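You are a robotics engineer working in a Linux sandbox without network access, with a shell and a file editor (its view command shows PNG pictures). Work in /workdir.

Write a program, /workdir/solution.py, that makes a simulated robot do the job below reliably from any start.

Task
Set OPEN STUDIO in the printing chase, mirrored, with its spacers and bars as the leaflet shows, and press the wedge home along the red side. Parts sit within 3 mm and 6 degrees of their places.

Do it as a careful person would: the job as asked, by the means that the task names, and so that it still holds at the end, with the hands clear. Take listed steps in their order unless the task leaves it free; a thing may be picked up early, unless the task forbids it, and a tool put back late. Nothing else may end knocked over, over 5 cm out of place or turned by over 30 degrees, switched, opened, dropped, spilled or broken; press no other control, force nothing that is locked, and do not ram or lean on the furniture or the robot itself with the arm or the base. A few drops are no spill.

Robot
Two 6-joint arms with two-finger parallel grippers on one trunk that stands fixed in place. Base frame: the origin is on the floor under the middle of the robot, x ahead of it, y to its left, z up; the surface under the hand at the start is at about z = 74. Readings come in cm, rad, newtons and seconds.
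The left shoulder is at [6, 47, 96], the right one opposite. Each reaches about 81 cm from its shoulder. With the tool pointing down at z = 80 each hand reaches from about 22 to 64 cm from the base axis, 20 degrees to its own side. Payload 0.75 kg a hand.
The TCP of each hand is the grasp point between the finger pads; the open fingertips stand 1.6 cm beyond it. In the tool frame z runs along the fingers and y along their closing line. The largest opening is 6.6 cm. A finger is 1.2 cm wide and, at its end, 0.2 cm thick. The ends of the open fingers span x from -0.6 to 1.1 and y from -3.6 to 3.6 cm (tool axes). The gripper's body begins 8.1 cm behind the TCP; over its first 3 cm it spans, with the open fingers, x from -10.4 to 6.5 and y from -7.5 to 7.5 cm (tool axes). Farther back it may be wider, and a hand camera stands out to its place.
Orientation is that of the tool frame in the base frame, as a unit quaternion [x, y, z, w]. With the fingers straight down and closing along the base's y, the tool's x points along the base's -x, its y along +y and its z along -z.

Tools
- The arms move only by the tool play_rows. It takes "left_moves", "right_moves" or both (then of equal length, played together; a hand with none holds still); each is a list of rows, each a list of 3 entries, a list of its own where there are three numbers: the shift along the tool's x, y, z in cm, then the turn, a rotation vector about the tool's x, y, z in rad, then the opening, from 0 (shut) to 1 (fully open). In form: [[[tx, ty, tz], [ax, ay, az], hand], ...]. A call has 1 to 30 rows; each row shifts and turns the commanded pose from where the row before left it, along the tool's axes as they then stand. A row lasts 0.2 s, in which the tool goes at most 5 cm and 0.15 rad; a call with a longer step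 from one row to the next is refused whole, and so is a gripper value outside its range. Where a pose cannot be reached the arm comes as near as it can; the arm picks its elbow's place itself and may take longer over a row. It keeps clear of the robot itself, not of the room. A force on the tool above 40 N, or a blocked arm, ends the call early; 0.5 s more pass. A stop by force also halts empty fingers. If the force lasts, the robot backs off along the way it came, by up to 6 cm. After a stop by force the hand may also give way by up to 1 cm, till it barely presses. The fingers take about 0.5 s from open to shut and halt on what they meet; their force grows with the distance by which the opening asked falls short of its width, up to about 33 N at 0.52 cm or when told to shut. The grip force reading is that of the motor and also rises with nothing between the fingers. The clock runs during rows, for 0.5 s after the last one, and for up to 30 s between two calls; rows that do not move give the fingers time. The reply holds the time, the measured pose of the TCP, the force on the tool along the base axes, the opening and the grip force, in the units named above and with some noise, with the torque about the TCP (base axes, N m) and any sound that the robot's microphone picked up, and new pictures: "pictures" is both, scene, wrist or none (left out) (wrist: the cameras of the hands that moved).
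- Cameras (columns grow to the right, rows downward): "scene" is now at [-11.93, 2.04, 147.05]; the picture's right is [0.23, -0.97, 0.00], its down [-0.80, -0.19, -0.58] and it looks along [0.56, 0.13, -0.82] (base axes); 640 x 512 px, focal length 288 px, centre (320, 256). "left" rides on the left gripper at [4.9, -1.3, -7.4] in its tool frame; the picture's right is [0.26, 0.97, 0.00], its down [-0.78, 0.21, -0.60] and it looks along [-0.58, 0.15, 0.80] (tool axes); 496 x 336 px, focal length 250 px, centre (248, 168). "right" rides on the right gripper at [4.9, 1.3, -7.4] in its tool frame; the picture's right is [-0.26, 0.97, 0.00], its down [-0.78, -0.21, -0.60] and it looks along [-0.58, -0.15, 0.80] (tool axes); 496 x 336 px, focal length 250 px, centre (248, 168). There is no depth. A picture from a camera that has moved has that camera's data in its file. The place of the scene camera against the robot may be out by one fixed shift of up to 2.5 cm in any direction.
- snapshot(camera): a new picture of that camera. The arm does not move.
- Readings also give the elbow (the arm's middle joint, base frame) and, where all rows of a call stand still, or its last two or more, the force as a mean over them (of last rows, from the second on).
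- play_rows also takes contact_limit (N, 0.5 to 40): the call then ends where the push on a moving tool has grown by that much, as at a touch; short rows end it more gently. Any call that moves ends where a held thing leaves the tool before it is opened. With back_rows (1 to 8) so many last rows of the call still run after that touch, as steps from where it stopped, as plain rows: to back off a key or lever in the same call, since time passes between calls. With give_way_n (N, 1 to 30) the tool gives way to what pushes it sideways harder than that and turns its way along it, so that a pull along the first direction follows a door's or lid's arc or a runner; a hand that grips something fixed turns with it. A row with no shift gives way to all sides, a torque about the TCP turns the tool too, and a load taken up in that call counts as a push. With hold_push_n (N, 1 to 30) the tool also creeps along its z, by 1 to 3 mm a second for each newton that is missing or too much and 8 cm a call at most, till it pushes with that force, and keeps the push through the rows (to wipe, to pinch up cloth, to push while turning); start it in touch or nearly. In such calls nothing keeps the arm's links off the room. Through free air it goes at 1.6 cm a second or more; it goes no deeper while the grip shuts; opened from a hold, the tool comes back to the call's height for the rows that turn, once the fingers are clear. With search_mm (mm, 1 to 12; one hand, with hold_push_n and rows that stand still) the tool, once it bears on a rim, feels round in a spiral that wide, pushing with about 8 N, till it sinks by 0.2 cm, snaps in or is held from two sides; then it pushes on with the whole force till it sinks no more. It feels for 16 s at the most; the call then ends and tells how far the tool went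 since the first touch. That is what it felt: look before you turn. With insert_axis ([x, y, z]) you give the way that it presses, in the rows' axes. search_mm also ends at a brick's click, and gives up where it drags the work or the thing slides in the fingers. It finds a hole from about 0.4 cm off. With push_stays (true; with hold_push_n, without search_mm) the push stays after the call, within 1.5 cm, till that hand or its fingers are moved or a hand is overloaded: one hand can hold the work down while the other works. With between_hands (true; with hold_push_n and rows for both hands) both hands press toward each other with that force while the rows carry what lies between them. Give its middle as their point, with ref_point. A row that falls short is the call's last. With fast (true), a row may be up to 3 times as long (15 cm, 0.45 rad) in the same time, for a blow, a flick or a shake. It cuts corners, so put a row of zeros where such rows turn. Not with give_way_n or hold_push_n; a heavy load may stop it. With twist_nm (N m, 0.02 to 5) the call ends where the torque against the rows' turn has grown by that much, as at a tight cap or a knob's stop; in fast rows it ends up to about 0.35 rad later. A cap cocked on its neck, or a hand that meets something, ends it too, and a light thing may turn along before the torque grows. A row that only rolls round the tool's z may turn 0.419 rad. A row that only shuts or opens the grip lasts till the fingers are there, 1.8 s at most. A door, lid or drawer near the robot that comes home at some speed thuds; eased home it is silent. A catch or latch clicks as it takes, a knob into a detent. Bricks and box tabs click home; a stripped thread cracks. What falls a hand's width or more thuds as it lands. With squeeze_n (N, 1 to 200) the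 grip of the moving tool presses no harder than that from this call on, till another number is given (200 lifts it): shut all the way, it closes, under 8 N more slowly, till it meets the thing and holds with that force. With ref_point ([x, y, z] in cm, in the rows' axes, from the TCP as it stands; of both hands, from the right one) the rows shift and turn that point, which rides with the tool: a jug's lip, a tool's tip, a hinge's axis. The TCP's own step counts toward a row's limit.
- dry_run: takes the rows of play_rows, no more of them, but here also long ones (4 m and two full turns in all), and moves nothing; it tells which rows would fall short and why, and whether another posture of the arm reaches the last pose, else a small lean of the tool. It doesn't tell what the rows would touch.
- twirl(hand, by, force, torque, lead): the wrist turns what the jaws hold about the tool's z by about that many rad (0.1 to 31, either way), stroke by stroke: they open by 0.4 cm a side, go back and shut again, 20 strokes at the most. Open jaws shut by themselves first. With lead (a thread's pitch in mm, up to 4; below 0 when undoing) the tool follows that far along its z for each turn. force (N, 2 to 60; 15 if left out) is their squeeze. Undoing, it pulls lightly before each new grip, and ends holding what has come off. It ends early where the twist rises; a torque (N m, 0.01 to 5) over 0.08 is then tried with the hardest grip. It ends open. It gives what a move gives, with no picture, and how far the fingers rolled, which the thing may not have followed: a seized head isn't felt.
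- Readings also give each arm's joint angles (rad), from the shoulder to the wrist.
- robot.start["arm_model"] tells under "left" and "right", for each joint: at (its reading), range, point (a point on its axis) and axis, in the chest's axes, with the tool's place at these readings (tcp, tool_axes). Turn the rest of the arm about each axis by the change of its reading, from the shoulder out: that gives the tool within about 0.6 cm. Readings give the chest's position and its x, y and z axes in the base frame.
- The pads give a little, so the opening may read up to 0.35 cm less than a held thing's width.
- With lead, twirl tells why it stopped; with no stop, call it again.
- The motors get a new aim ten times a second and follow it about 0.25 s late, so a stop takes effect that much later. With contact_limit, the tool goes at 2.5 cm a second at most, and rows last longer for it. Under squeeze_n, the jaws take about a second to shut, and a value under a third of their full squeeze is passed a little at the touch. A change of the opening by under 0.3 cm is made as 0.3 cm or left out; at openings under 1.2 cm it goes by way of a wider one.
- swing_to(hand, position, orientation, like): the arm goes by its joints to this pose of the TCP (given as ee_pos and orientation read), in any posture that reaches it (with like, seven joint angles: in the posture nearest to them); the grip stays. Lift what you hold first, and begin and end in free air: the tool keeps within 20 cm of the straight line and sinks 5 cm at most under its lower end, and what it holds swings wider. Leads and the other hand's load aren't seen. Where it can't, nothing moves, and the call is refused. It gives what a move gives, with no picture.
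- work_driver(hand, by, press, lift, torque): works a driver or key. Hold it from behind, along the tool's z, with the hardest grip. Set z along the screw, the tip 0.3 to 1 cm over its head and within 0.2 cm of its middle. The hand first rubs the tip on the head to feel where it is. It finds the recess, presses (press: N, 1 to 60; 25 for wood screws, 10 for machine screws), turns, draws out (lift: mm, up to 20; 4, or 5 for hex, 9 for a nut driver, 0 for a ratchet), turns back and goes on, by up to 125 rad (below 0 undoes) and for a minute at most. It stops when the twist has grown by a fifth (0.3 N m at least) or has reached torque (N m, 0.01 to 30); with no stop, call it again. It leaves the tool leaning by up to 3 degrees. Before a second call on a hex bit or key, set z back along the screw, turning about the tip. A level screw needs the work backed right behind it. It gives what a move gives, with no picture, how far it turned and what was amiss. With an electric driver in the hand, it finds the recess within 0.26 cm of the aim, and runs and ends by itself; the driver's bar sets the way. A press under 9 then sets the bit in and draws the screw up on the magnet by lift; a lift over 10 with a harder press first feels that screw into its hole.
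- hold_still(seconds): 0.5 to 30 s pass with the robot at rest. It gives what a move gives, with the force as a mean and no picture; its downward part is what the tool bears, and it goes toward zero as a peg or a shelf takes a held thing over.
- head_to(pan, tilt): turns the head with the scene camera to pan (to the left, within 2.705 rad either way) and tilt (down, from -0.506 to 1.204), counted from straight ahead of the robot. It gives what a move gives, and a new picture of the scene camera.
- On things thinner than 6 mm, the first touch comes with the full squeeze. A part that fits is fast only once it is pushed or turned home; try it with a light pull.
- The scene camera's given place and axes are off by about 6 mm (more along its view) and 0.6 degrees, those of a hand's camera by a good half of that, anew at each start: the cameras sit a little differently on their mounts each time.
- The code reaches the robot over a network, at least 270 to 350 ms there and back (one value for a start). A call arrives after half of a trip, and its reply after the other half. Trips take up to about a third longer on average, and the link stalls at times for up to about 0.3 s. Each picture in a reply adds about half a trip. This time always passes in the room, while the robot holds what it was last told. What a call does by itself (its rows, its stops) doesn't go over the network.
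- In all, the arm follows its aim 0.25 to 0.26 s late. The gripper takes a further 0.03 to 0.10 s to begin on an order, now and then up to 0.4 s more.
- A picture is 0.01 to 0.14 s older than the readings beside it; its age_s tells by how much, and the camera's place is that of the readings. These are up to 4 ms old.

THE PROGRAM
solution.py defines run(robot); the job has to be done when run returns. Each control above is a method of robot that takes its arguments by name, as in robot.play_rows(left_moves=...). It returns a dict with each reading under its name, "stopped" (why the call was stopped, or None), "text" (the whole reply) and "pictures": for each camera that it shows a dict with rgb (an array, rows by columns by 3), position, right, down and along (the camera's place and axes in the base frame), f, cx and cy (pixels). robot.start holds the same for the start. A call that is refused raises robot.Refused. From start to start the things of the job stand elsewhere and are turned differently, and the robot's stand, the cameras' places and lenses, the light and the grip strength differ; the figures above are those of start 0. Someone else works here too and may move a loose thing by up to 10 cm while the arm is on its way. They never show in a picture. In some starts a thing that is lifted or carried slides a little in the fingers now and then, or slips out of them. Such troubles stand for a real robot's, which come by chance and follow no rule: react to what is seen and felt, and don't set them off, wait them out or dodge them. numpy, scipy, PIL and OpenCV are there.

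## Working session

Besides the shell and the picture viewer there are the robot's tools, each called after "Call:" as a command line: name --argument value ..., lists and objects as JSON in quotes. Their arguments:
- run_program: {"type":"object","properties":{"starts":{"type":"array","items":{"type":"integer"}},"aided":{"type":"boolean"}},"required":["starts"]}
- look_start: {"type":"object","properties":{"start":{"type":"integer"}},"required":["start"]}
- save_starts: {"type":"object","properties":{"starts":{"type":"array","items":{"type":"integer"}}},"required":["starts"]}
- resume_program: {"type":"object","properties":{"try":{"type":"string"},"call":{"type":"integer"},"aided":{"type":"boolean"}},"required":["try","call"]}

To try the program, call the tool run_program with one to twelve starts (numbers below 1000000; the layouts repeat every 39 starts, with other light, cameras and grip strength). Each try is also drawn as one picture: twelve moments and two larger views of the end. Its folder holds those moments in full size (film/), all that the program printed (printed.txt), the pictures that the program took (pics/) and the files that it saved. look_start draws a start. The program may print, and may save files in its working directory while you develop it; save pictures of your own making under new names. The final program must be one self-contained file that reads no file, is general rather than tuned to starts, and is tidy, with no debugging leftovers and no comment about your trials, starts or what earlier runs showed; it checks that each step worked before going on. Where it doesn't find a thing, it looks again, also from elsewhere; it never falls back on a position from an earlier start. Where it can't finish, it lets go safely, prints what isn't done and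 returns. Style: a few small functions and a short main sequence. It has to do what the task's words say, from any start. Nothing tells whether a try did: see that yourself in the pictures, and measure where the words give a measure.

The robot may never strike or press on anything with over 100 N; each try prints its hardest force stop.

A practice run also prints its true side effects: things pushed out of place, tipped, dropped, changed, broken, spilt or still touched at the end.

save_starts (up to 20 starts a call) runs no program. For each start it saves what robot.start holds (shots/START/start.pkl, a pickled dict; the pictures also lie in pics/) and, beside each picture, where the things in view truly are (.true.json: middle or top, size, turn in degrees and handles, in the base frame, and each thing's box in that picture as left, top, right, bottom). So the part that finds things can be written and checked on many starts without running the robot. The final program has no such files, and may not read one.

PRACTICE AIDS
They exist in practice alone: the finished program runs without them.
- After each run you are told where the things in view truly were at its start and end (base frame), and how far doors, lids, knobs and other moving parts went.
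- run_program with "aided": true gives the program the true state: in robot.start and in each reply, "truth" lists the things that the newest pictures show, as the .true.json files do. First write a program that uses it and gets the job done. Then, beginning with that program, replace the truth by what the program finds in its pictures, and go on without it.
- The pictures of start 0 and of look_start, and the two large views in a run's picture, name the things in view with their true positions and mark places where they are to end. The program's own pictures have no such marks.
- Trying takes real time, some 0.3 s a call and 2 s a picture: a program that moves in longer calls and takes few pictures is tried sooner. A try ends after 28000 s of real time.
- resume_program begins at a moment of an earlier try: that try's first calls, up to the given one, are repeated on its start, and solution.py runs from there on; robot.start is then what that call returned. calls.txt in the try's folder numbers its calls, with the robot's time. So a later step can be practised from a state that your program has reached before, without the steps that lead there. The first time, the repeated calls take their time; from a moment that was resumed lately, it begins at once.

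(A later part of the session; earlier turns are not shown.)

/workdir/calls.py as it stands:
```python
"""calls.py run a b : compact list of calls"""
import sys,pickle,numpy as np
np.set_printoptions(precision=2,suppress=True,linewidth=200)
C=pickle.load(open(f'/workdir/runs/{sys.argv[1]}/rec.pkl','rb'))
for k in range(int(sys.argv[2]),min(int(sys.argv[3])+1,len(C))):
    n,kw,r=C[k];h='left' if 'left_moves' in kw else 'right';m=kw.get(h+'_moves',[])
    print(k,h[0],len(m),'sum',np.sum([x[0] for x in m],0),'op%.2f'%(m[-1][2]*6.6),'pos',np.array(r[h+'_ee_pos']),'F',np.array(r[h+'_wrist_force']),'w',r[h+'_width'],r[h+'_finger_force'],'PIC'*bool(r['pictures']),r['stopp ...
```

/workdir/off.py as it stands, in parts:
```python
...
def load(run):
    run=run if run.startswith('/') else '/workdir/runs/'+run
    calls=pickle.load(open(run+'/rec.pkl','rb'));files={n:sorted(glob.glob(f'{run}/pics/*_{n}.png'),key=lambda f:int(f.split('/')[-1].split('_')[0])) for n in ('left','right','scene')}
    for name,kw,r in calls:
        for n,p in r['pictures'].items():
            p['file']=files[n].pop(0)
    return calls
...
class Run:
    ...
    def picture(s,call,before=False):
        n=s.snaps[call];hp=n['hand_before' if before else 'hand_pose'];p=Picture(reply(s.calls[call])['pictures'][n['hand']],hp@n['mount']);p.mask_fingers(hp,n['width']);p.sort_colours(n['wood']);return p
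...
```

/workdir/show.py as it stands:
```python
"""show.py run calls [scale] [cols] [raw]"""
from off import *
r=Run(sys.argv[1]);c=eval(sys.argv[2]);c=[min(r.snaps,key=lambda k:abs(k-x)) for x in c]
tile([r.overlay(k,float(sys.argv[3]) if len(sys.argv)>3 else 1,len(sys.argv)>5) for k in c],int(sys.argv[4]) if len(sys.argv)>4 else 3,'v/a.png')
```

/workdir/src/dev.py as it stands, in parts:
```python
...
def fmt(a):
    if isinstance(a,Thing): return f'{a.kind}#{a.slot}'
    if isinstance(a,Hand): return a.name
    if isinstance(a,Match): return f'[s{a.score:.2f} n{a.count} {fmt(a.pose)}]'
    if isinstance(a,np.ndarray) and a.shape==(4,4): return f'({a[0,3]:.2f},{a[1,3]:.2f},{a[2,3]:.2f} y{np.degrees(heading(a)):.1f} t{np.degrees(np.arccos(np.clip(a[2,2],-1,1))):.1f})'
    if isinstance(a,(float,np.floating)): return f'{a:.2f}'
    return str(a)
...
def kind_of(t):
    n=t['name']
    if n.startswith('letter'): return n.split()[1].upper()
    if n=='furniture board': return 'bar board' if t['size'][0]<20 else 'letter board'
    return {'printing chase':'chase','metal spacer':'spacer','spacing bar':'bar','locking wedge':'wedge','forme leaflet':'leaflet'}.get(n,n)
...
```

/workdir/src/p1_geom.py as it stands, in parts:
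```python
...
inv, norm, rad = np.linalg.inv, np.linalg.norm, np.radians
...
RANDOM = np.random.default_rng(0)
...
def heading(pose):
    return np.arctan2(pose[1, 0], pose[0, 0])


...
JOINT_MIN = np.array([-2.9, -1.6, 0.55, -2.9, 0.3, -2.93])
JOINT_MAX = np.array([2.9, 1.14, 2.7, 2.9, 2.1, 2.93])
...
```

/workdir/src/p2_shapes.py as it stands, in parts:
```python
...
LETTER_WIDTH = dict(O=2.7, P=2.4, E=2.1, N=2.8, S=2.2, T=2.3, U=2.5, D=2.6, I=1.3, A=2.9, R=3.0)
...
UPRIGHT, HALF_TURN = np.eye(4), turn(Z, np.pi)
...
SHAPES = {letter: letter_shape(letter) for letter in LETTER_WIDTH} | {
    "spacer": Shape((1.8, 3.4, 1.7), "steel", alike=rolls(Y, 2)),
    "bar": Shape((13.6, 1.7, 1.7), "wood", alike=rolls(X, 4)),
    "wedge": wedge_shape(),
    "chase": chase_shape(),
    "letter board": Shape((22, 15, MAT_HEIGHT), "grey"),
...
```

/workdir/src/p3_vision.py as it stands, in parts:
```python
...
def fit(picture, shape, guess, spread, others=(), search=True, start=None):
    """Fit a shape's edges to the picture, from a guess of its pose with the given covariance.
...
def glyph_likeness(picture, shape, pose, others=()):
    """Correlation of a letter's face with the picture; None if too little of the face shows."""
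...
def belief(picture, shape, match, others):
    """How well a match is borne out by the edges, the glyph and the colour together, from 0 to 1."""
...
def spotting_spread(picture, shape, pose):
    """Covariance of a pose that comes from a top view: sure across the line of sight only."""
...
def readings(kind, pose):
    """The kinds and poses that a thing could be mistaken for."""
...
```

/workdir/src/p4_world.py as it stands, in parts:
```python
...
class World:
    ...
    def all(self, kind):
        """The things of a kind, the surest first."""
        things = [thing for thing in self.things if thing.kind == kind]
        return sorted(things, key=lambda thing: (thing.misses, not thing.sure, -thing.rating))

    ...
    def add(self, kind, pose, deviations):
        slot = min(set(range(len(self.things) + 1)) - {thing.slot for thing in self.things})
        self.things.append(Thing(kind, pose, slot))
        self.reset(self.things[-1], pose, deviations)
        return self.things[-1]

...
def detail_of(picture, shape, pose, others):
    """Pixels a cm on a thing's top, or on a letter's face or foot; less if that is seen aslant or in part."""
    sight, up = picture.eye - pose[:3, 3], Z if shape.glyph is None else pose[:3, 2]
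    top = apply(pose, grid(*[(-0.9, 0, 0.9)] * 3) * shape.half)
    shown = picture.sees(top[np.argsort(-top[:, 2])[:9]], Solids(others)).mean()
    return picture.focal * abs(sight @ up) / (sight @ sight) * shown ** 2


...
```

```bash
cd /workdir && grep -n ' O[# ]' runs/040_start37/log.txt | head -60; python3 - <<'E'
import pickle
C=pickle.load(open('/workdir/runs/040_start37/rec.pkl','rb'))
seen=set()
for k,c in enumerate(C[:620]):
    for t in c[2].get('truth') or []:
        if t['name'].startswith('letter o') and abs(t['centre'][0]-32.6)<1:
            if str(t['centre']) not in seen: print(k,t); seen.add(str(t['centre']))
E
```

```text
33:  17 found O [s0.88 n42 (53.81,35.99,75.02 y4.7 t0.1)] 1.03
34:  17 absorb O#4 [s0.88 n42 (53.81,35.99,75.02 y4.7 t0.1)] 1.03 0.00
35:  17 found O [s0.83 n93 (32.88,33.01,75.15 y-110.8 t7.4)] 0.98
36:  17 absorb O#5 [s0.83 n93 (32.88,33.01,75.15 y-110.8 t7.4)] 0.98 0.00
65:  19 absorb O#4 [s0.86 n53 (53.75,35.95,75.03 y4.8 t0.3)] 1.01 1.42
66:  19 track O#4 [s0.86 n53 (53.75,35.95,75.03 y4.8 t0.3)] 1.01 1.00
73:  19 absorb O#5 [s0.80 n91 (33.02,33.15,75.37 y-111.8 t18.1)] 0.95 100.78
74:  19 track O#5 [s0.80 n91 (33.02,33.15,75.37 y-111.8 t18.1)] 0.95 1.00
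100:  21 absorb O#5 [s0.74 n72 (33.04,33.12,75.50 y-112.0 t18.1)] 0.89 1.50
101:  21 track O#5 [s0.74 n72 (33.04,33.12,75.50 y-112.0 t18.1)] 0.89 1.00
141:  23 absorb O#4 [s0.92 n44 (53.67,36.03,75.00 y5.3 t0.5)] 1.01 0.47
142:  23 track O#4 [s0.92 n44 (53.67,36.03,75.00 y5.3 t0.5)] 1.01 1.00
145:  23 absorb O#5 [s0.78 n72 (33.03,33.11,75.44 y-111.7 t18.1)] 0.93 0.37
146:  23 track O#5 [s0.78 n72 (33.03,33.11,75.44 y-111.7 t18.1)] 0.93 0.75
173:  25 absorb O#4 [s0.93 n42 (53.70,36.02,75.21 y5.6 t0.1)] 0.98 0.82
174:  25 track O#4 [s0.93 n42 (53.70,36.02,75.21 y5.6 t0.1)] 0.98 1.00
371: 105 reread O#5 D [s0.75 n134 (32.81,33.23,75.88 y68.5 t10.8)] 0.90 0.90 17.90
382: 108 absorb O#4 [s0.83 n126 (53.47,36.01,75.04 y5.7 t0.5)] 0.98 5.95
383: 108 track O#4 [s0.83 n126 (53.47,36.01,75.04 y5.7 t0.5)] 0.98 1.00
395: 116 take O#4 3.40 3.29 (0.27,0.02,1.92 y-0.2 t165.5)
396: 121 load O#4 [s0.77 n128 (40.85,6.19,78.31 y-88.9 t0.4)] [-0.    0.02 -0.04  0.01  0.   -0.01]
411: 134 absorb O#4 [s0.79 n89 (41.20,5.69,75.55 y-89.3 t0.1)] 0.94 1.91
412: 134 track O#4 [s0.79 n89 (41.20,5.69,75.55 y-89.3 t0.1)] 0.94 0.88
419: 136 absorb O#4 [s0.84 n102 (41.22,5.60,75.63 y-89.4 t0.2)] 0.99 1.12
420: 136 track O#4 [s0.84 n102 (41.22,5.60,75.63 y-89.4 t0.2)] 0.99 1.00
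435: 136 !examine O#4 0.81 0.81 [-0.03  0.    0.09 -0.02  0.02  0.  ]
436: 136 !set O#4 left 0.50 [-0.27 -0.16  0.07 -0.   -0.   -0.  ] True true(-0.1,-0.1,0.1 y0 t0) ch[36.9, 9.3]-89
479: 159 absorb O#4 [s0.87 n72 (41.32,5.66,75.59 y-89.5 t0.1)] 1.02 0.85
480: 159 track O#4 [s0.87 n72 (41.32,5.66,75.59 y-89.5 t0.1)] 1.02 0.75
497: 161 absorb O#4 [s0.88 n89 (41.26,5.54,75.65 y-89.5 t0.2)] 1.03 0.93
498: 161 track O#4 [s0.88 n89 (41.26,5.54,75.65 y-89.5 t0.2)] 1.03 0.88
519: 163 absorb O#4 [s0.58 n37 (41.29,5.56,75.58 y-89.4 t0.1)] 0.73 0.57
520: 163 track O#4 [s0.58 n37 (41.29,5.56,75.58 y-89.4 t0.1)] 0.73 0.62
531: 170 absorb O#4 [s0.82 n70 (41.26,5.50,75.61 y-89.5 t0.1)] 0.97 1.15
532: 170 track O#4 [s0.82 n70 (41.26,5.50,75.61 y-89.5 t0.1)] 0.97 0.75
553: 184 absorb O#4 [s0.85 n62 (41.30,5.60,75.59 y-89.6 t0.1)] 1.00 1.26
554: 184 track O#4 [s0.85 n62 (41.30,5.60,75.59 y-89.6 t0.1)] 1.00 0.75
569: 186 absorb O#4 [s0.89 n60 (41.28,5.57,75.51 y-89.6 t0.1)] 1.04 0.71
570: 186 track O#4 [s0.89 n60 (41.28,5.57,75.51 y-89.6 t0.1)] 1.04 0.62
621: 210 absorb O#4 [s0.89 n75 (41.31,5.52,75.55 y-89.6 t0.1)] 1.04 0.21
622: 210 track O#4 [s0.89 n75 (41.31,5.52,75.55 y-89.6 t0.1)] 1.04 0.75
645: 213 absorb O#4 [s0.84 n39 (41.30,5.51,75.58 y-89.6 t0.1)] 0.99 0.86
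646: 213 track O#4 [s0.84 n39 (41.30,5.51,75.58 y-89.6 t0.1)] 0.99 0.75
676: 221 absorb O#4 [s0.83 n39 (41.25,5.46,75.58 y-89.6 t0.2)] 0.98 1.00
677: 221 track O#4 [s0.83 n39 (41.25,5.46,75.58 y-89.6 t0.2)] 0.98 0.75
742: 260 absorb O#4 [s0.87 n97 (41.21,5.48,75.55 y-89.7 t0.2)] 1.02 0.38
743: 260 track O#4 [s0.87 n97 (41.21,5.48,75.55 y-89.7 t0.2)] 1.02 0.75
772: 272 absorb O#4 [s0.91 n151 (41.39,5.47,75.72 y-89.4 t0.1)] 1.06 2.13
773: 272 track O#4 [s0.91 n151 (41.39,5.47,75.72 y-89.4 t0.1)] 1.06 0.75
783: 283 absorb O#4 [s0.90 n92 (41.22,5.51,75.61 y-89.4 t0.0)] 1.05 0.74
784: 283 track O#4 [s0.90 n92 (41.22,5.51,75.61 y-89.4 t0.0)] 1.05 0.75
807: 285 absorb O#4 [s0.95 n27 (41.25,5.49,75.58 y-89.3 t0.1)] 1.05 0.63
808: 285 track O#4 [s0.95 n27 (41.25,5.49,75.58 y-89.3 t0.1)] 1.05 0.62
888: 311 absorb O#4 [s0.75 n57 (41.23,5.53,75.59 y-89.6 t0.1)] 0.90 1.11
889: 311 track O#4 [s0.75 n57 (41.23,5.53,75.59 y-89.6 t0.1)] 0.90 0.50
908: 327 absorb O#4 [s0.82 n34 (41.29,5.57,75.60 y-89.6 t0.1)] 0.82 1.09
909: 327 track O#4 [s0.82 n34 (41.29,5.57,75.60 y-89.6 t0.1)] 0.82 0.50
922: 329 absorb O#4 [s0.82 n37 (41.31,5.53,75.60 y-89.8 t0.1)] 0.97 1.18
923: 329 track O#4 [s0.82 n37 (41.31,5.53,75.60 y-89.8 t0.1)] 0.97 0.62
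987: 354 absorb O#4 [s0.82 n67 (41.34,5.49,75.58 y-89.6 t0.1)] 0.97 0.90
0 {'name': 'letter o block', 'centre': [32.6, 33.3, 75.5], 'size': [2.7, 3.4, 2.3], 'yaw': 68.0, 'tilt': 18, 'foot_top_z': [74.0, 77.0]}
```

```bash
cd /workdir && export OMP_NUM_THREADS=1 && sed -n 362,380p runs/040_start37/log.txt; grep -n ' D[# ]' runs/040_start37/log.txt | awk 'NR<14 || /take|set/' | head -40; grep 'D#5' runs/040_start37/log.txt | sed -n '1,12p;400,404p'; python3 show.py 040_start37 "[105,21]" 2 2
```

```text
 102 track bar#19 [s0.96 n22 (44.48,-10.94,75.64 y89.7 t0.0)] 0.83 0.25
 102 absorb leaflet#1 [s1.00 n14 (57.75,8.84,88.80 y-89.8 t0.0)] 0.77 0.00
 102 track leaflet#1 [s1.00 n14 (57.75,8.84,88.80 y-89.8 t0.0)] 0.77 0.25
 102 absorb bar board#15 [s0.88 n31 (42.24,-10.94,74.39 y89.8 t0.1)] 0.94 0.26
 102 track bar board#15 [s0.88 n31 (42.24,-10.94,74.39 y89.8 t0.1)] 0.94 0.25
 102 !examine spacer#17 0.93 0.82 [-0.09  0.01  0.19  0.01  0.15  0.  ]
 102 !set spacer#17 left 2.82 [-0.34 -0.36  0.02 -0.   -0.   -0.01] True true(-0.3,-0.5,0.0 y0 t0) ch[36.9, 9.3]-89
 105 absorb P#14 [s0.87 n81 (29.55,22.34,75.25 y37.0 t3.2)] 0.92 14.40
 105 track P#14 [s0.87 n81 (29.55,22.34,75.25 y37.0 t3.2)] 0.92 0.88
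 105 reread O#5 D [s0.75 n134 (32.81,33.23,75.88 y68.5 t10.8)] 0.90 0.90 17.90
 105 absorb D#5 [s0.75 n134 (32.81,33.23,75.88 y68.5 t10.8)] 0.90 0.00
 105 track D#5 [s0.75 n134 (32.81,33.23,75.88 y68.5 t10.8)] 0.90 1.00
 105 absorb S#3 [s0.87 n67 (27.93,34.21,75.30 y147.9 t0.2)] 0.81 5.54
 105 track S#3 [s0.87 n67 (27.93,34.21,75.30 y147.9 t0.2)] 0.81 0.75
 105 absorb R#8 [s0.67 n147 (38.78,33.10,76.03 y-89.7 t6.7)] 0.82 2.30
 105 track R#8 [s0.67 n147 (38.78,33.10,76.03 y-89.7 t6.7)] 0.82 1.00
 105 track I#10 [s0.76 n27 (46.21,28.56,75.95 y89.4 t0.1)] 0.53 0.50
 105 absorb letter board#2 [s0.98 n41 (42.53,31.12,74.42 y89.7 t0.1)] 0.99 0.46
 105 track letter board#2 [s0.98 n41 (42.53,31.12,74.42 y89.7 t0.1)] 0.99 0.25
77:  19 found D [s0.89 n52 (43.98,48.26,75.07 y-79.6 t1.4)] 1.04
78:  19 absorb D#12 [s0.89 n52 (43.98,48.26,75.07 y-79.6 t1.4)] 1.04 0.00
90:  21 absorb D#12 [s0.89 n45 (43.99,48.17,75.13 y-79.8 t1.6)] 1.04 0.70
91:  21 track D#12 [s0.89 n45 (43.99,48.17,75.13 y-79.8 t1.6)] 1.04 1.00
371: 105 reread O#5 D [s0.75 n134 (32.81,33.23,75.88 y68.5 t10.8)] 0.90 0.90 17.90
372: 105 absorb D#5 [s0.75 n134 (32.81,33.23,75.88 y68.5 t10.8)] 0.90 0.00
373: 105 track D#5 [s0.75 n134 (32.81,33.23,75.88 y68.5 t10.8)] 0.90 1.00
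381: 105 !trouble the D lies otherwise than it seemed
443: 138 absorb D#12 [s0.99 n25 (43.87,48.37,75.13 y-79.7 t0.1)] 0.91 0.26
444: 138 track D#12 [s0.99 n25 (43.87,48.37,75.13 y-79.7 t0.1)] 0.91 0.75
453: 138 absorb D#5 [s0.63 n71 (32.85,33.18,75.61 y68.4 t11.3)] 0.78 2.46
454: 138 track D#5 [s0.63 n71 (32.85,33.18,75.61 y68.4 t11.3)] 0.78 1.00
585: 188 absorb D#12 [s0.98 n48 (43.96,48.42,75.25 y-79.7 t0.1)] 1.01 0.92
1152: 390 take D#12 3.40 3.29 (0.32,-0.11,1.96 y179.7 t179.7)
1239: 406 !set D#12 left 1.35 [-0.19 -0.32  0.07 -0.    0.   -0.02] True true(-0.1,-0.3,0.1 y-1 t0) ch[36.9, 9.3]-89
 105 absorb D#5 [s0.75 n134 (32.81,33.23,75.88 y68.5 t10.8)] 0.90 0.00
 105 track D#5 [s0.75 n134 (32.81,33.23,75.88 y68.5 t10.8)] 0.90 1.00
 138 absorb D#5 [s0.63 n71 (32.85,33.18,75.61 y68.4 t11.3)] 0.78 2.46
 138 track D#5 [s0.63 n71 (32.85,33.18,75.61 y68.4 t11.3)] 0.78 1.00
 188 absorb D#5 [s0.58 n140 (32.85,33.22,75.56 y68.0 t11.5)] 0.73 2.02
 188 track D#5 [s0.58 n140 (32.85,33.22,75.56 y68.0 t11.5)] 0.73 0.75
 301 absorb D#5 [s0.66 n93 (32.83,33.24,75.59 y67.6 t11.5)] 0.81 2.65
 301 track D#5 [s0.66 n93 (32.83,33.24,75.59 y67.6 t11.5)] 0.81 1.00
 332 absorb D#5 [s0.70 n50 (32.85,33.26,75.55 y67.8 t12.6)] 0.83 5.01
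 332 track D#5 [s0.70 n50 (32.85,33.26,75.55 y67.8 t12.6)] 0.83 0.62
 416 absorb D#5 [s0.77 n48 (32.88,33.22,75.51 y68.1 t12.3)] 0.86 6.96
 416 track D#5 [s0.77 n48 (32.88,33.22,75.51 y68.1 t12.3)] 0.86 1.00
1582 absorb D#5 [s0.76 n35 (32.88,33.14,75.57 y67.9 t19.3)] 0.91 2.86
1582 track D#5 [s0.76 n35 (32.88,33.14,75.57 y67.9 t19.3)] 0.91 1.00
1584 absorb D#5 [s0.82 n52 (32.87,33.12,75.60 y67.8 t19.6)] 0.97 1.79
1584 track D#5 [s0.82 n52 (32.87,33.12,75.60 y67.8 t19.6)] 0.97 0.75
1594 absorb D#5 [s0.75 n72 (32.76,32.97,75.41 y67.9 t6.4)] 0.90 95.86
```

View /workdir/v/a.png

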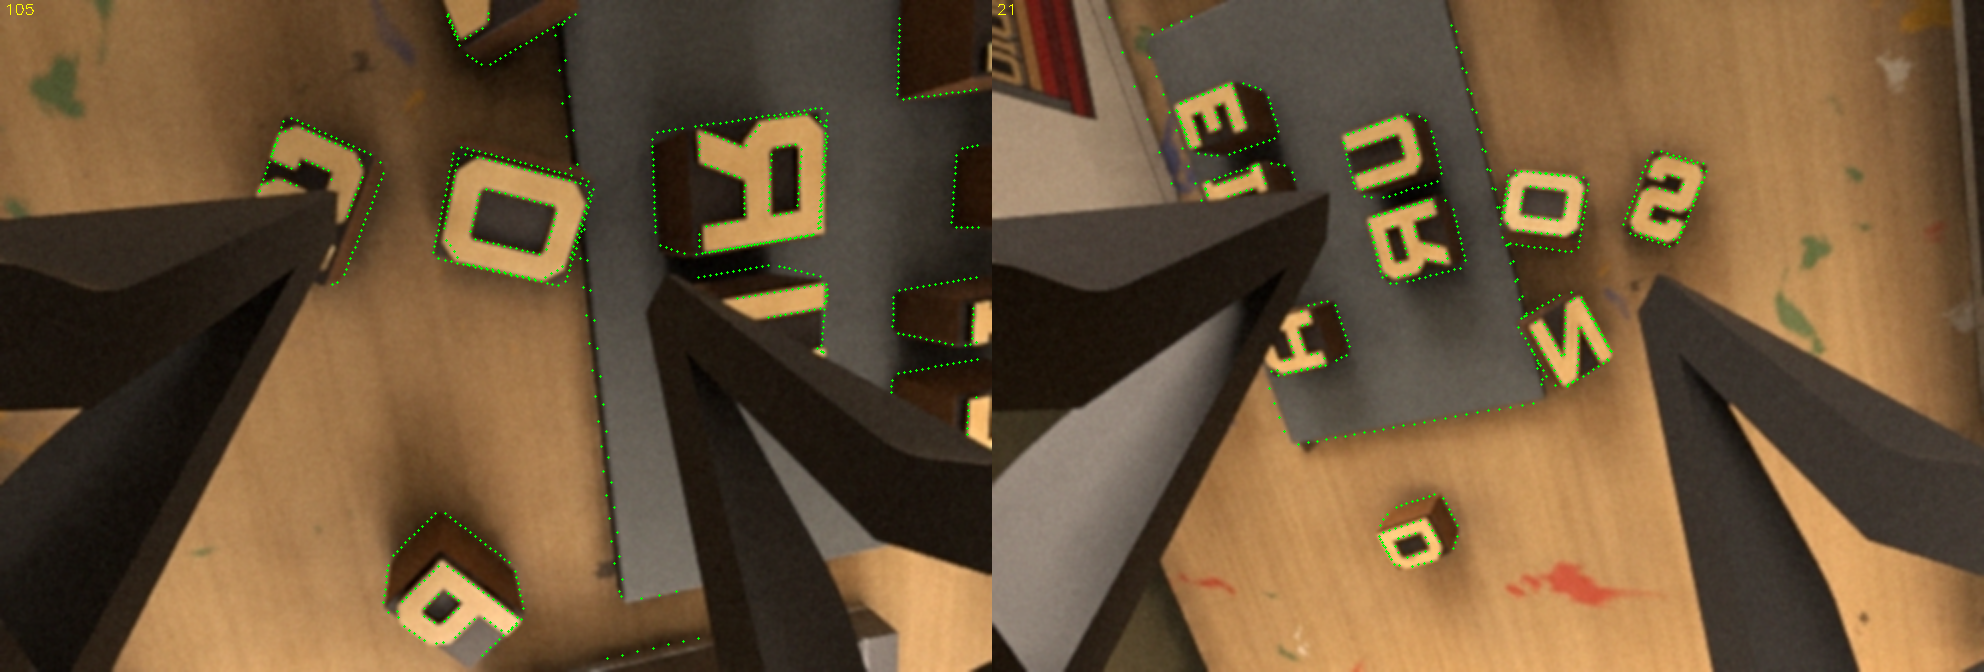

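```bash
cd /workdir && cat off.py && sed -n 1,95p src/p2_shapes.py
```

```text
"""offline helpers: exec the source parts, load recorded runs"""
import sys,glob,pickle,json,time,cv2,numpy as np
sys.path.insert(0,'/workdir');import build
exec(compile(build.source()+open('/workdir/src/dev.py').read(),'sol','exec'))
def load(run):
    run=run if run.startswith('/') else '/workdir/runs/'+run
    calls=pickle.load(open(run+'/rec.pkl','rb'));files={n:sorted(glob.glob(f'{run}/pics/*_{n}.png'),key=lambda f:int(f.split('/')[-1].split('_')[0])) for n in ('left','right','scene')}
    for name,kw,r in calls:
        for n,p in r['pictures'].items():
            p['file']=files[n].pop(0)
    return calls
class Lazy(dict):
    def __missing__(s,k):
        if k=='rgb': return cv2.imread(s['file'])[...,::-1].copy()
        raise KeyError(k)
def reply(c):
    r=dict(c[2]);r['pictures']={n:Lazy(p) for n,p in r['pictures'].items()};return r
class Fake:
    def __init__(s,calls): s.start=reply(calls[0])
def draw(picture,placed,scale=2,colour=(0,255,0),base=None):
    im=base if base is not None else cv2.resize(np.uint8(np.clip(picture.image,0,255))[...,::-1],None,fx=scale,fy=scale,interpolation=cv2.INTER_CUBIC).copy()
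    for k,(sh,pose) in enumerate(placed):
        pts,_,_=edge_points(picture,sh,pose,placed[:k]+placed[k+1:],3)
        for p in picture.project(apply(pose,pts)): cv2.circle(im,tuple(int(v) for v in (p+.5)*scale),1,colour,-1)
    return im
def tile(ims,cols,path):
    ims=list(ims)+[ims[0]*0]*(-len(ims)%cols);cv2.imwrite(path,np.vstack([np.hstack(ims[i:i+cols]) for i in range(0,len(ims),cols)]))
def pictures(run):
    calls=load(run);robot=Fake(calls);world=World(robot);hands={h.name:h for h in world.hands};out=[]
    for n,h in hands.items(): h.study(robot.start['pictures'][n])
    for k,c in enumerate(calls):
        if not c[2]['pictures'] or k==0: continue
        r=reply(c);n=list(r['pictures'])[0];h=hands[n];h.read(r);p=h.study(r['pictures'][n])
        ray=p.pose[:3,:3]@(0,-.22,.975);p.aimed=p.eye+ray*(75-p.eye[2])/ray[2];out.append(p)
    return out
def zoom(p,shape,pose,others=(),size=380,raw=False):
    pts,sp,to=edge_points(p,shape,pose,list(others));px,nm=edge_pixels(p,pose,pts,sp);off,st=edge_offsets(p,px,nm,to,2)
    c=p.project(apply(pose,shape.corners));lo,hi=c.min(0),c.max(0);mid=(lo+hi)/2;s=size/((hi-lo).max()+14)
    A=np.array([[s,0,size/2-s*mid[0]],[0,s,size/2-s*mid[1]]]);im=cv2.warpAffine(np.uint8(np.clip(p.image,0,255))[...,::-1].copy(),A,(size,size),flags=cv2.INTER_CUBIC)
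    if not raw:
        for q,o,t in zip(px,off,st): cv2.circle(im,tuple(int(round(v)) for v in A@np.r_[q,1]),1,(255,0,255) if t<.25 else (0,255,0) if abs(o)<.9 else (255,255,0),-1)
    return im
class Run:
    def __init__(s,run):
        s.name=run;s.calls=load(run);s.snaps={n['call']:n for n in pickle.load(open(f'/workdir/runs/{run}/snaps.pkl','rb'))}
    def picture(s,call,before=False):
        n=s.snaps[call];hp=n['hand_before' if before else 'hand_pose'];p=Picture(reply(s.calls[call])['pictures'][n['hand']],hp@n['mount']);p.mask_fingers(hp,n['width']);p.sort_colours(n['wood']);return p
    def things(s,call,before=False):
        n=s.snaps[call];g=n['grasp_before' if before else 'grasp']
        return [(k,sl,(n['hand_before' if before else 'hand_pose']@g if h and g is not None else P),h,pl) for k,sl,P,h,pl in n['before' if before else 'things']]
    def overlay(s,call,scale=1,raw=False):
        p=s.picture(call);im=draw(p,[] if raw else [(SHAPES[k],P) for k,_,P,_,_ in s.things(call)],scale);cv2.putText(im,str(call),(4,14),0,.5,(0,255,255),1);return im
def world_at(run,call):
    C=pickle.load(open(f'/workdir/runs/{run}/rec.pkl','rb'));K=pickle.load(open(f'/workdir/runs/{run}/checks.pkl','rb'))
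    class R: start=C[call][2]
    return restore(R,K[call])


# ---------------------------------------------------------------- shapes of the things

TABLE, MAT_HEIGHT = 74.0, 0.8
INNER, FLOOR, RIM = np.array([6.95, 5.95]), -0.45, 0.8      # the chase's well, from its middle
LETTER_WIDTH = dict(O=2.7, P=2.4, E=2.1, N=2.8, S=2.2, T=2.3, U=2.5, D=2.6, I=1.3, A=2.9, R=3.0)
FACE, SHOULDER = 1.15, 0.93                                 # heights over a letter's middle
LIT = ("steel", "wood", "brown")                            # colours of things known by their bright top
PIXEL = 0.16                                                # of a glyph's bitmap
UPRIGHT, HALF_TURN = np.eye(4), turn(Z, np.pi)


def rectangle(x, y):
    return [(-x, -y), (x, -y), (x, y), (-x, y)]


def glyph_loops(letter):
    """Outline (anticlockwise) and hole of a mirrored glyph, seen from above."""
    a, b, c, t = LETTER_WIDTH[letter] / 2 - 0.08, 1.57, 0.41, 0.63
    i, j, h = a - t, b - t, t / 2
    bowl = [(i, -0.44), (i, -b), (a, -b), (a, b), (c - a, b), (-a, b - c), (-a, c - 0.44), (c - a, -0.44)]
    half = {
        "O": [(c - a, -b), (a - c, -b), (a, c - b), (a, b - c)],
        "N": [(-a, -b), (0.75 - a, -b), (i, 0.56), (i, -b), (a, -b)],
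        "I": [(-a, -b), (a, -b), (a, -1.12), (h, -1.12), (h, 1.12), (a, 1.12)],
        "S": [(h - a, -b), (a - h, -b), (a, h - b), (a, -t), (i, -t), (i, -j), (-i, -j), (-i, -h), (a - h, -h),
              (a, 0), (a, b - h)]}
    whole = {
        "P": bowl,
        "R": bowl + [(-0.87, -0.44), (-a, -b), (0.7 - a, -b), (-0.16, -0.44)],
        "D": [(0.57 - a, -b), (a, -b), (a, b), (0.57 - a, b), (-a, 1), (-a, -1)],
        "E": [(-a, -b), (a, -b), (a, b), (-a, b), (-a, j), (i, j), (i, h), (-0.57, h), (-0.57, -h), (i, -h),
              (i, -j), (-a, -j)],
        "T": [(-h, -b), (h, -b), (h, j), (a, j), (a, b), (-a, b), (-a, j), (-h, j)],
        "U": [(c - a, -b), (a - c, -b), (a, c - b), (a, b), (i, b), (i, -j), (-i, -j), (-i, b), (-a, b),
              (-a, c - b)],
        "A": [(-a, -b), (-i, -b), (-i, -0.69), (i, -0.69), (i, -b), (a, -b), (a, j), (i, b), (-i, b), (-a, j)]}
    outline = whole.get(letter) or half[letter] + [(-x, -y) for x, y in half[letter]]
    low = dict(O=-j, D=-j, P=0.19, R=0.19, A=-0.06).get(letter)
    return [outline] + ([] if low is None else [[(-i, low), (-i, j), (i, j), (i, low)]])


def loop_edges(outline, z, tone=0):
    """Edges as (start, end, normal of the face on their left, of the other face, tone).

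    The tone is +1 or -1 where the left is stronger or weaker in the shape's colour than what lies behind.
    """
    return [((*a, z), (*b, z), Z, -Z, tone) for a, b in zip(outline, outline[1:] + outline[:1])]


def prism_edges(outline, low, high, tone=1):
    edges, ends = [], np.array(outline, float)
    sides = np.cross(np.c_[np.roll(ends, -1, 0) - ends, np.zeros(len(ends))], Z)
    for k, (a, side) in enumerate(zip(ends, sides)):
        b, side, before = ends[(k + 1) % len(ends)], side / norm(side), sides[k - 1] / norm(sides[k - 1])
        for start, end, left, right in (((*a, high), (*b, high), Z, side), ((*a, low), (*b, low), side, -Z),
                                        ((*a, high), (*a, low), side, before)):
            edges += [(start, end, left, right, tone), (end, start, right, left, tone)]
    return edges


class Shape:
    """A rigid model: edges to look for, solid boxes, a colour, and the turns that leave it as it is."""

    def __init__(self, size, colour, edges=None, boxes=None, alike=(UPRIGHT, HALF_TURN), glyph=None):
        self.half, self.colour, self.alike, self.glyph = np.array(size) / 2, colour, np.array(alike), glyph
        edges = edges or prism_edges(rectangle(*self.half[:2]), -self.half[2], self.half[2])
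        self.start, self.end, self.left, self.right, self.tone = (np.array(a, float) for a in zip(*edges))
        self.boxes = np.array(boxes or [(-self.half, self.half)], float)
        self.corners = grid(*[(-1, 1)] * 3) * self.half
        self.radius = norm(self.half)

    def colour_at(self, pose):
        """A letter that has fallen over shows its brown body instead of its face."""
        return "brown" if self.glyph is not None and pose[2, 2] < 0.7 else self.colour

    def height(self, pose):
        """How far the thing reaches above and below its middle."""
        return np.abs(pose[..., 2, :3]) @ self.half


def letter_shape(letter):
    a, loops = LETTER_WIDTH[letter] / 2, glyph_loops(letter)
    edges = prism_edges(rectangle(a, 1.7), -FACE, SHOULDER, -1) + sum((loop_edges(l, FACE, 1) for l in loops), [])
    boxes = [((-a, -1.7, -FACE), (a, 1.7, SHOULDER)), ((0.08 - a, -1.57, 0), (a - 0.08, 1.57, FACE))]
    size = np.array([int(2 * a / PIXEL), 21])
    bitmap = np.zeros(size[::-1] * 8, np.uint8)
    cv2.fillPoly(bitmap, [np.int32(np.round((np.array(l) / PIXEL + size / 2) * 8 - 0.5)) for l in loops], 255)
    glyph = cv2.GaussianBlur(cv2.resize(np.float32(bitmap), size, interpolation=cv2.INTER_AREA), (0, 0), 0.5)
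    alike = (UPRIGHT, HALF_TURN) if letter in "OINS" else (UPRIGHT,)
    return Shape((2 * a, 3.4, 2.3), "light", edges, boxes, alike, glyph)


def wedge_shape():
```

```bash
cd /workdir && export OMP_NUM_THREADS=1 && cat > an55.py <<'E'
from off import *
import sys
out=[]
for run in sys.argv[2:]:
    R=Run(run)
    for call in sorted(R.snaps):
        if call==0 or call>620: continue
        T=R.calls[call][2].get('truth') or []
        things=R.things(call);p=None
        for k,sl,P,h,pl in things:
            if k not in LETTER_WIDTH or h or pl or P[2,2]<.7: continue
            c=[t for t in T if t['name'].startswith('letter') and norm(np.array(t['centre'])-P[:3,3])<1.6]
            if not c: continue
            t=c[0];tk=kind_of(t)
            p=p or R.picture(call)
            others=[(SHAPES[a],Q) for a,s2,Q,_,_ in things if s2!=sl]
            det=detail_of(p,SHAPES[k],P,others)
            if det<5 or (tk not in 'ODPRA' and RANDOM.random()>.3): continue
            sp=spotting_spread(p,SHAPES[k],P);ch=readings(k,P)
            ch.sort(key=lambda c:-(glyph_likeness(p,SHAPES[c[0]],c[1],others) or 0));rows=[]
            for kk,Q in ch[:3]:
                m=fit(p,SHAPES[kk],Q,sp,others,search=False)
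                per=360/len(SHAPES[kk].alike);ok=kk==tk and (kk in 'AR' or abs((np.degrees(heading(m.pose))-t['yaw']+per/2)%per-per/2)<30)
                rows.append((kk,ok,m.score,glyph_likeness(p,SHAPES[kk],m.pose,others),belief(p,SHAPES[kk],m,others)))
            out.append((run,call,tk,det,t['tilt'],rows))
pickle.dump(out,open(sys.argv[1],'wb'))
E
(timeout 550 python3 an55.py /tmp/a.pkl $(ls runs | grep -E '^040_' | head -6) & timeout 550 python3 an55.py /tmp/b.pkl $(ls runs | grep -E '^040_' | tail -6); wait); python3 - <<'E'
import pickle,numpy as np
D=pickle.load(open('/tmp/a.pkl','rb'))+pickle.load(open('/tmp/b.pkl','rb'))
D=[d for d in D if max(r[4] for r in d[5])>.74]
print(len(D))
for name,key in dict(belief=lambda r:r[4],like=lambda r:r[3] or 0,score=lambda r:r[2],mix=lambda r:r[4]+2*(r[3] or 0),mix2=lambda r:r[2]+4*(r[3] or 0)).items():
    bad=[(d[0][4:],d[1],d[2],round(d[3]),max(d[5],key=key)[0]) for d in D if not max(d[5],key=key)[1]]
    print(name,len(bad),bad[:14])
for tk in 'OD':
  for lo,hi in((5,8),(8,12),(12,40)):
    m=[]
    for d in D:
        if d[2]==tk and lo<=d[3]<hi and any(r[1] for r in d[5]) and all(r[3] for r in d[5]):
            g=[r for r in d[5] if r[1]][0];m.append((g[3]-max(r[3] for r in d[5] if not r[1]),g[2]-max(r[2] for r in d[5] if not r[1]),g[3]))
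    print(tk,lo,len(m),np.round(np.percentile(m,[0,5,50],axis=0).T,3).tolist())
E
```

```text
406
belief 6 [('start17', 98, 'O', 5, 'D'), ('start26', 382, 'R', 6, 'P'), ('start33', 21, 'O', 8, 'D'), ('start37', 550, 'O', 6, 'D'), ('start38', 323, 'D', 7, 'O'), ('start7', 440, 'O', 6, 'D')]
like 4 [('start26', 382, 'R', 6, 'P'), ('start37', 550, 'O', 6, 'D'), ('start37', 576, 'O', 5, 'D'), ('start7', 440, 'O', 6, 'D')]
score 5 [('start17', 98, 'O', 5, 'D'), ('start26', 58, 'T', 6, 'I'), ('start26', 382, 'R', 6, 'P'), ('start33', 21, 'O', 8, 'D'), ('start38', 323, 'D', 7, 'O')]
mix 3 [('start26', 382, 'R', 6, 'P'), ('start37', 550, 'O', 6, 'D'), ('start7', 440, 'O', 6, 'D')]
mix2 2 [('start26', 382, 'R', 6, 'P'), ('start37', 576, 'O', 5, 'D')]
O 5 55 [[-0.022, -0.001, 0.032], [-0.035, 0.004, 0.054], [0.922, 0.93, 0.974]]
O 8 61 [[0.014, 0.017, 0.044], [0.01, 0.031, 0.097], [0.961, 0.97, 0.98]]
O 12 39 [[0.039, 0.04, 0.062], [0.084, 0.108, 0.188], [0.93, 0.932, 0.975]]
D 5 8 [[0.009, 0.015, 0.043], [-0.019, 0.009, 0.082], [0.924, 0.924, 0.947]]
D 8 8 [[0.022, 0.034, 0.06], [0.053, 0.075, 0.121], [0.929, 0.935, 0.973]]
D 12 12 [[0.062, 0.062, 0.071], [0.113, 0.116, 0.129], [0.961, 0.962, 0.972]]
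```

```bash
cd /workdir && export OMP_NUM_THREADS=1 && cat > an56.py <<'E'
from off import *
R=Run('040_start37');call=105
things=R.things(call);p=R.picture(call)
k,sl,P,_,_=[t for t in things if t[1]==5][0];others=[(SHAPES[a],Q) for a,s2,Q,_,_ in things if s2!=sl]
P0=[t for t in R.things(call,True) if t[1]==5][0][2]
for Q0 in (P,P0):
  for search in (False,True):
    sp=spotting_spread(p,SHAPES[k],Q0)
    for kk,Q in (('O',Q0),('D',Q0),('D',Q0@HALF_TURN)):
        m=fit(p,SHAPES[kk],Q,sp,others,search=search);print(search,kk,fmt(m),glyph_likeness(p,SHAPES[kk],m.pose,others))
E
python3 an56.py
```

```text
False O [s0.83 n131 (32.87,33.17,75.46 y68.2 t10.6)] 0.9714947462413571
False D [s0.74 n134 (32.83,33.17,75.76 y68.4 t10.6)] 0.8884044041882511
False D [s0.74 n134 (32.83,33.18,75.74 y-111.6 t10.6)] 0.9213733214426669
True O [s0.83 n130 (32.84,33.18,75.44 y68.2 t10.9)] 0.9769873219276002
True D [s0.61 n137 (32.79,32.89,75.83 y68.4 t5.0)] 0.8813675749623869
True D [s0.74 n136 (32.88,33.30,75.67 y-111.7 t17.5)] 0.9168474745178653
False O [s0.77 n132 (32.89,33.32,75.62 y-112.1 t19.0)] 0.9738430389532217
False D [s0.74 n134 (32.83,33.18,75.71 y-111.7 t10.7)] 0.9208129281133255
False D [s0.75 n134 (32.83,33.17,75.75 y68.4 t10.7)] 0.8876221014282307
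True O [s0.75 n133 (32.89,33.33,75.66 y-111.9 t19.8)] 0.9703589635452172
True D [s0.61 n137 (32.84,33.20,75.76 y-111.9 t12.0)] 0.9193967062670907
True D [s0.75 n134 (32.83,33.17,75.75 y68.4 t10.7)] 0.8894231873136748
```

```bash
cd /workdir && export OMP_NUM_THREADS=1 && grep '!' runs/040_start38/log.txt | sed -n '18,42p' | cut -c1-190; awk '$1>=340 && $1<=372' runs/040_start38/log.txt | grep -v -E 'track|absorb' | cut -c1-170; python3 calls.py 040_start38 350 376
```

```text
 307 !examine bar#17 0.99 0.99 [-0.02  0.02  0.06  0.01 -0.    0.  ]
 307 !set bar#17 right 0.95 [ 0.05 -1.2   0.04  0.    0.    0.  ] True true(-0.1,-1.2,0.0 y0 t0) ch[37.2, 3.8]-90
 319 !pushed bar#17 [ 0.03 -0.15 -0.   -0.    0.    0.01] True true(0.0,-0.1,0.0 y0 t0) ch[37.2, 3.9]-90
 347 !examine S#12 0.81 0.82 [ 0.02 -0.03  0.13 -0.03  0.01 -0.  ]
 347 !set S#12 left 1.80 [-0.16 -0.43  0.06 -0.   -0.   -0.01] True true(-0.2,-0.5,0.1 y0 t0) ch[37.2, 3.8]-90
 360 !trouble the left hand has met something
 371 !trouble the left hand has met something
 372 !resync [ 0.    0.01  0.   -0.    0.    0.01]
 383 !trouble the left hand has met something
 397 !trouble the left hand has met something
 398 !resync [-0.    0.    0.02 -0.   -0.    0.01]
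 408 !trouble the left hand has met something
 419 !trouble the left hand has met something
 430 !trouble the left hand has met something
 431 !resync [ 0.    0.01  0.02  0.    0.   -0.  ]
 440 !trouble the left hand has met something
 450 !trouble the left hand has met something
 461 !trouble the left hand has met something
 462 !resync [0.   0.01 0.01 0.   0.01 0.  ]
 471 !trouble the left hand has met something
 482 !trouble the left hand has met something
 496 !trouble the left hand has met something
 497 !resync [ 0.    0.01  0.02  0.   -0.    0.  ]
 510 !trouble the left hand has met something
 521 !trouble the left hand has met something
 340 pushed (5.79,-1.02,1.34 y-0.2 t1.0) [-12.0, 16.2, 6.6]
 341 eased (5.82,-1.04,1.63 y-0.4 t0.6) [6.5, -10.3, -3.1]
 347 !examine S#12 0.81 0.82 [ 0.02 -0.03  0.13 -0.03  0.01 -0.  ]
 347 !set S#12 left 1.80 [-0.16 -0.43  0.06 -0.   -0.   -0.01] True true(-0.2,-0.5,0.1 y0 t0) ch[37.2, 3.8]-90
 353 settled 0.10
 359 settled 0.88
 360 !trouble the left hand has met something
 364 settled 0.09
 370 settled 0.98
 371 !trouble the left hand has met something
 372 !resync [ 0.    0.01  0.   -0.    0.    0.01]
350 l 1 sum [0 0 0] op6.60 pos [61.68 30.57 80.69] F [-12.5   2.    2.2] w 6.58 0.1 PIC   
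351 l 5 sum [-0.23  0.3   2.45] op5.10 pos [61.63 30.52 78.66] F [ 1.1 -1.1  2.6] w 5.08 0.0    
352 l 2 sum [ 0.23 -0.24 -0.79] op5.10 pos [61.64 30.66 78.3 ] F [10.8 -1.3 -1.5] w 5.08 0.1    
353 l 2 sum [ 0.07 -0.29 -0.4 ] op5.10 pos [61.63 30.67 78.51] F [-5.3  1.3 -0.9] w 5.08 0.1    
354 l 4 sum [-0.54  0.1   2.19] op5.10 pos [62.18 30.51 77.92] F [-14.2   3.5   6.1] w 5.08 0.1    
355 l 2 sum [ 0.24  0.32 -0.18] op5.10 pos [62.32 30.51 77.84] F [12.3 -3.4  4.2] w 5.08 0.1    
356 l 2 sum [-0.05  0.16  0.06] op5.10 pos [62.18 30.61 77.82] F [10.2 -2.6  4. ] w 5.08 0.1    
357 l 2 sum [-0.05  0.24  0.65] op5.10 pos [62.05 30.66 77.88] F [ 1.2 -0.9  7. ] w 5.08 0.1    
358 l 2 sum [0.06 0.06 0.16] op5.10 pos [62.05 30.61 77.88] F [ 1.4 -0.3 10. ] w 5.08 0.1    
359 l 2 sum [ 0.03 -0.03 -0.46] op5.10 pos [62.13 30.6  77.79] F [ 9.9 -3.2  5.5] w 5.08 0.1    
360 l 5 sum [ 0.46 -0.73 -4.84] op5.10 pos [61.23 30.77 80.14] F [ 0.6 -0.7 -3.2] w 5.08 0.0    
361 l 3 sum [0.12 0.35 1.75] op6.60 pos [61.38 30.83 79.94] F [-10.7   3.7   1.2] w 6.58 0.0    
362 l 1 sum [0 0 0] op6.60 pos [61.39 30.8  79.94] F [-10.7   2.2   0.7] w 6.58 0.1 PIC   
363 l 4 sum [-0.77  0.35  2.24] op5.10 pos [61.35 30.7  78.22] F [-4.6  0.8  2.3] w 5.08 0.0    
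364 l 2 sum [ 0.34 -0.79 -1.37] op5.10 pos [61.68 30.81 78.58] F [-9.1  2.1 -0.3] w 5.08 0.0    
365 l 4 sum [-0.56  0.73  2.79] op5.10 pos [62.08 30.6  77.92] F [-1.3  0.  13. ] w 5.08 0.0    
366 l 2 sum [ 0.27 -0.12 -0.6 ] op5.10 pos [62.22 30.54 77.81] F [10.7 -3.3  6.7] w 5.08 0.0    
367 l 2 sum [-0.11  0.25  0.67] op5.10 pos [62.2  30.56 77.81] F [-2.6 -0.4  8.7] w 5.08 0.1    
368 l 2 sum [-0.03  0.14  0.16] op5.10 pos [62.15 30.61 77.85] F [-6.3  0.1 10.8] w 5.08 0.1    
369 l 2 sum [ 0.13 -0.05 -0.5 ] op5.10 pos [62.22 30.56 77.8 ] F [ 9.4 -2.6  9.6] w 5.08 0.0    
370 l 2 sum [-0.02  0.07  0.07] op5.10 pos [62.25 30.54 77.77] F [10.9 -3.4  7.9] w 5.08 0.0    
371 l 6 sum [ 0.49 -0.74 -4.75] op5.10 pos [61.1  30.74 79.39] F [-0.6 -0.1 -1.9] w 5.08 0.0    
372 l 2 sum [-0.12 -0.21 -0.27] op6.60 pos [61.36 30.73 79.69] F [ 5.2 -1.9 -2.9] w 6.58 0.0    
373 l 2 sum [ 0.08 -0.33 -0.86] op6.60 pos [61.81 30.79 80.82] F [10.6 -2.7 -2.1] w 6.58 0.2    
374 l 1 sum [0 0 0] op6.60 pos [61.82 30.8  80.84] F [10.1 -3.  -2.8] w 6.58 0.0 PIC   
375 l 5 sum [-0.18  1.04  4.31] op5.10 pos [61.41 30.93 78.17] F [-10.    1.7   3.3] w 5.08 0.0    
376 l 2 sum [ 0.08 -0.77 -1.47] op5.10 pos [61.69 30.78 78.5 ] F [ 3.4 -0.9 -1. ] w 5.08 0.1    
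```

```bash
cd /workdir && export OMP_NUM_THREADS=1 && python3 show.py 040_start38 "[350,362]" 1.6 2 && python3 - <<'E'
from off import *
R=Run('040_start38')
for t in R.calls[350][2]['truth']: print(t['name'],t['centre'],t['size'],t['yaw'],t['tilt'])
for k,sl,P,h,pl in R.things(362):
    if norm(P[:2,3]-(61,30))<14 or k=='leaflet': print(k,fmt(P))
for c in (350,362,374): print(fmt(R.snaps[c]['hand_pose']),R.calls[c][2]['left_joint angles'])
for c in range(351,360): print(c,R.calls[c][2]['left_joint angles'],R.calls[c][2]['left_moment'])
print(JOINT_MIN,JOINT_MAX)
E
```

```text
printing chase [37.2, 3.8, 74.8] [16.3, 14.3, 1.6] -90.0 0
metal spacer [41.4, -2.1, 75.2] [1.8, 3.4, 1.7] 90.0 0
letter o block [50.9, 27.0, 76.0] [2.7, 3.4, 2.3] -90.0 0
letter p block [41.4, 2.7, 75.6] [2.4, 3.4, 2.3] -90.0 0
letter e block [41.4, 4.9, 75.6] [2.1, 3.4, 2.3] -90.0 0
letter n block [41.3, 7.4, 75.6] [2.8, 3.4, 2.3] -90.0 0
metal spacer [41.3, 9.7, 75.2] [1.8, 3.4, 1.7] -90.0 0
letter s block [35.9, -1.8, 75.6] [2.2, 3.4, 2.3] -90.0 0
letter t block [61.5, 30.3, 75.2] [2.3, 3.4, 2.3] 75.0 0
letter u block [43.5, 24.2, 76.0] [2.5, 3.4, 2.3] -90.0 0
letter d block [41.3, 34.1, 76.0] [2.6, 3.4, 2.3] -33.0 0
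letter i block [50.1, 16.8, 76.0] [1.3, 3.4, 2.3] -99.0 0
letter o block [41.4, 0.1, 75.6] [2.7, 3.4, 2.3] 90.0 0
spacing bar [38.8, 3.9, 75.2] [13.6, 1.7, 1.7] -90.0 0
locking wedge [41.3, -25.6, 75.0] [13.6, 1.4, 2.7] 0.0 102
letter a block [50.9, 31.2, 76.0] [2.9, 3.4, 2.3] -90.0 0
leaflet (62.37,2.48,88.80 y-89.4 t0.0)
A (50.40,31.79,75.95 y-89.4 t0.0)
T (61.07,30.93,75.15 y76.1 t0.1)
O (50.44,27.61,75.96 y90.5 t1.4)
(61.22,31.28,80.65 y-104.2 t172.5) [0.234, 1.0, 0.0, 0.799, 0.161, 1.33, 1.503]
(60.92,31.54,79.90 y-103.9 t172.8) [0.232, 1.011, 0.0, 0.803, 0.155, 1.333, 1.506]
(61.33,31.49,80.78 y-104.3 t172.3) [0.229, 0.998, 0.0, 0.799, 0.164, 1.33, 1.496]
351 [0.234, 1.026, 0.0, 0.817, 0.166, 1.286, 1.497] [-0.02, 0.1, 0.03]
352 [0.234, 1.026, 0.0, 0.827, 0.159, 1.274, 1.503] [-0.06, 0.07, -0.02]
353 [0.234, 1.026, 0.0, 0.822, 0.159, 1.281, 1.503] [0.01, 0.06, -0.02]
354 [0.232, 1.049, 0.0, 0.798, 0.162, 1.269, 1.497] [0.02, -0.59, 0.14]
355 [0.234, 1.042, 0.0, 0.815, 0.162, 1.243, 1.496] [0.27, 0.0, -0.12]
356 [0.234, 1.031, 0.0, 0.836, 0.155, 1.229, 1.497] [0.17, -0.33, -0.19]
357 [0.234, 1.033, 0.0, 0.827, 0.154, 1.244, 1.501] [0.13, -0.2, -0.15]
358 [0.234, 1.037, 0.0, 0.822, 0.159, 1.25, 1.499] [-0.01, -1.22, 0.25]
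359 [0.234, 1.025, 0.0, 0.85, 0.159, 1.218, 1.497] [0.21, -0.16, -0.12]
[-2.9  -1.6   0.55 -2.9   0.3  -2.93] [2.9  1.14 2.7  2.9  2.1  2.93]
```

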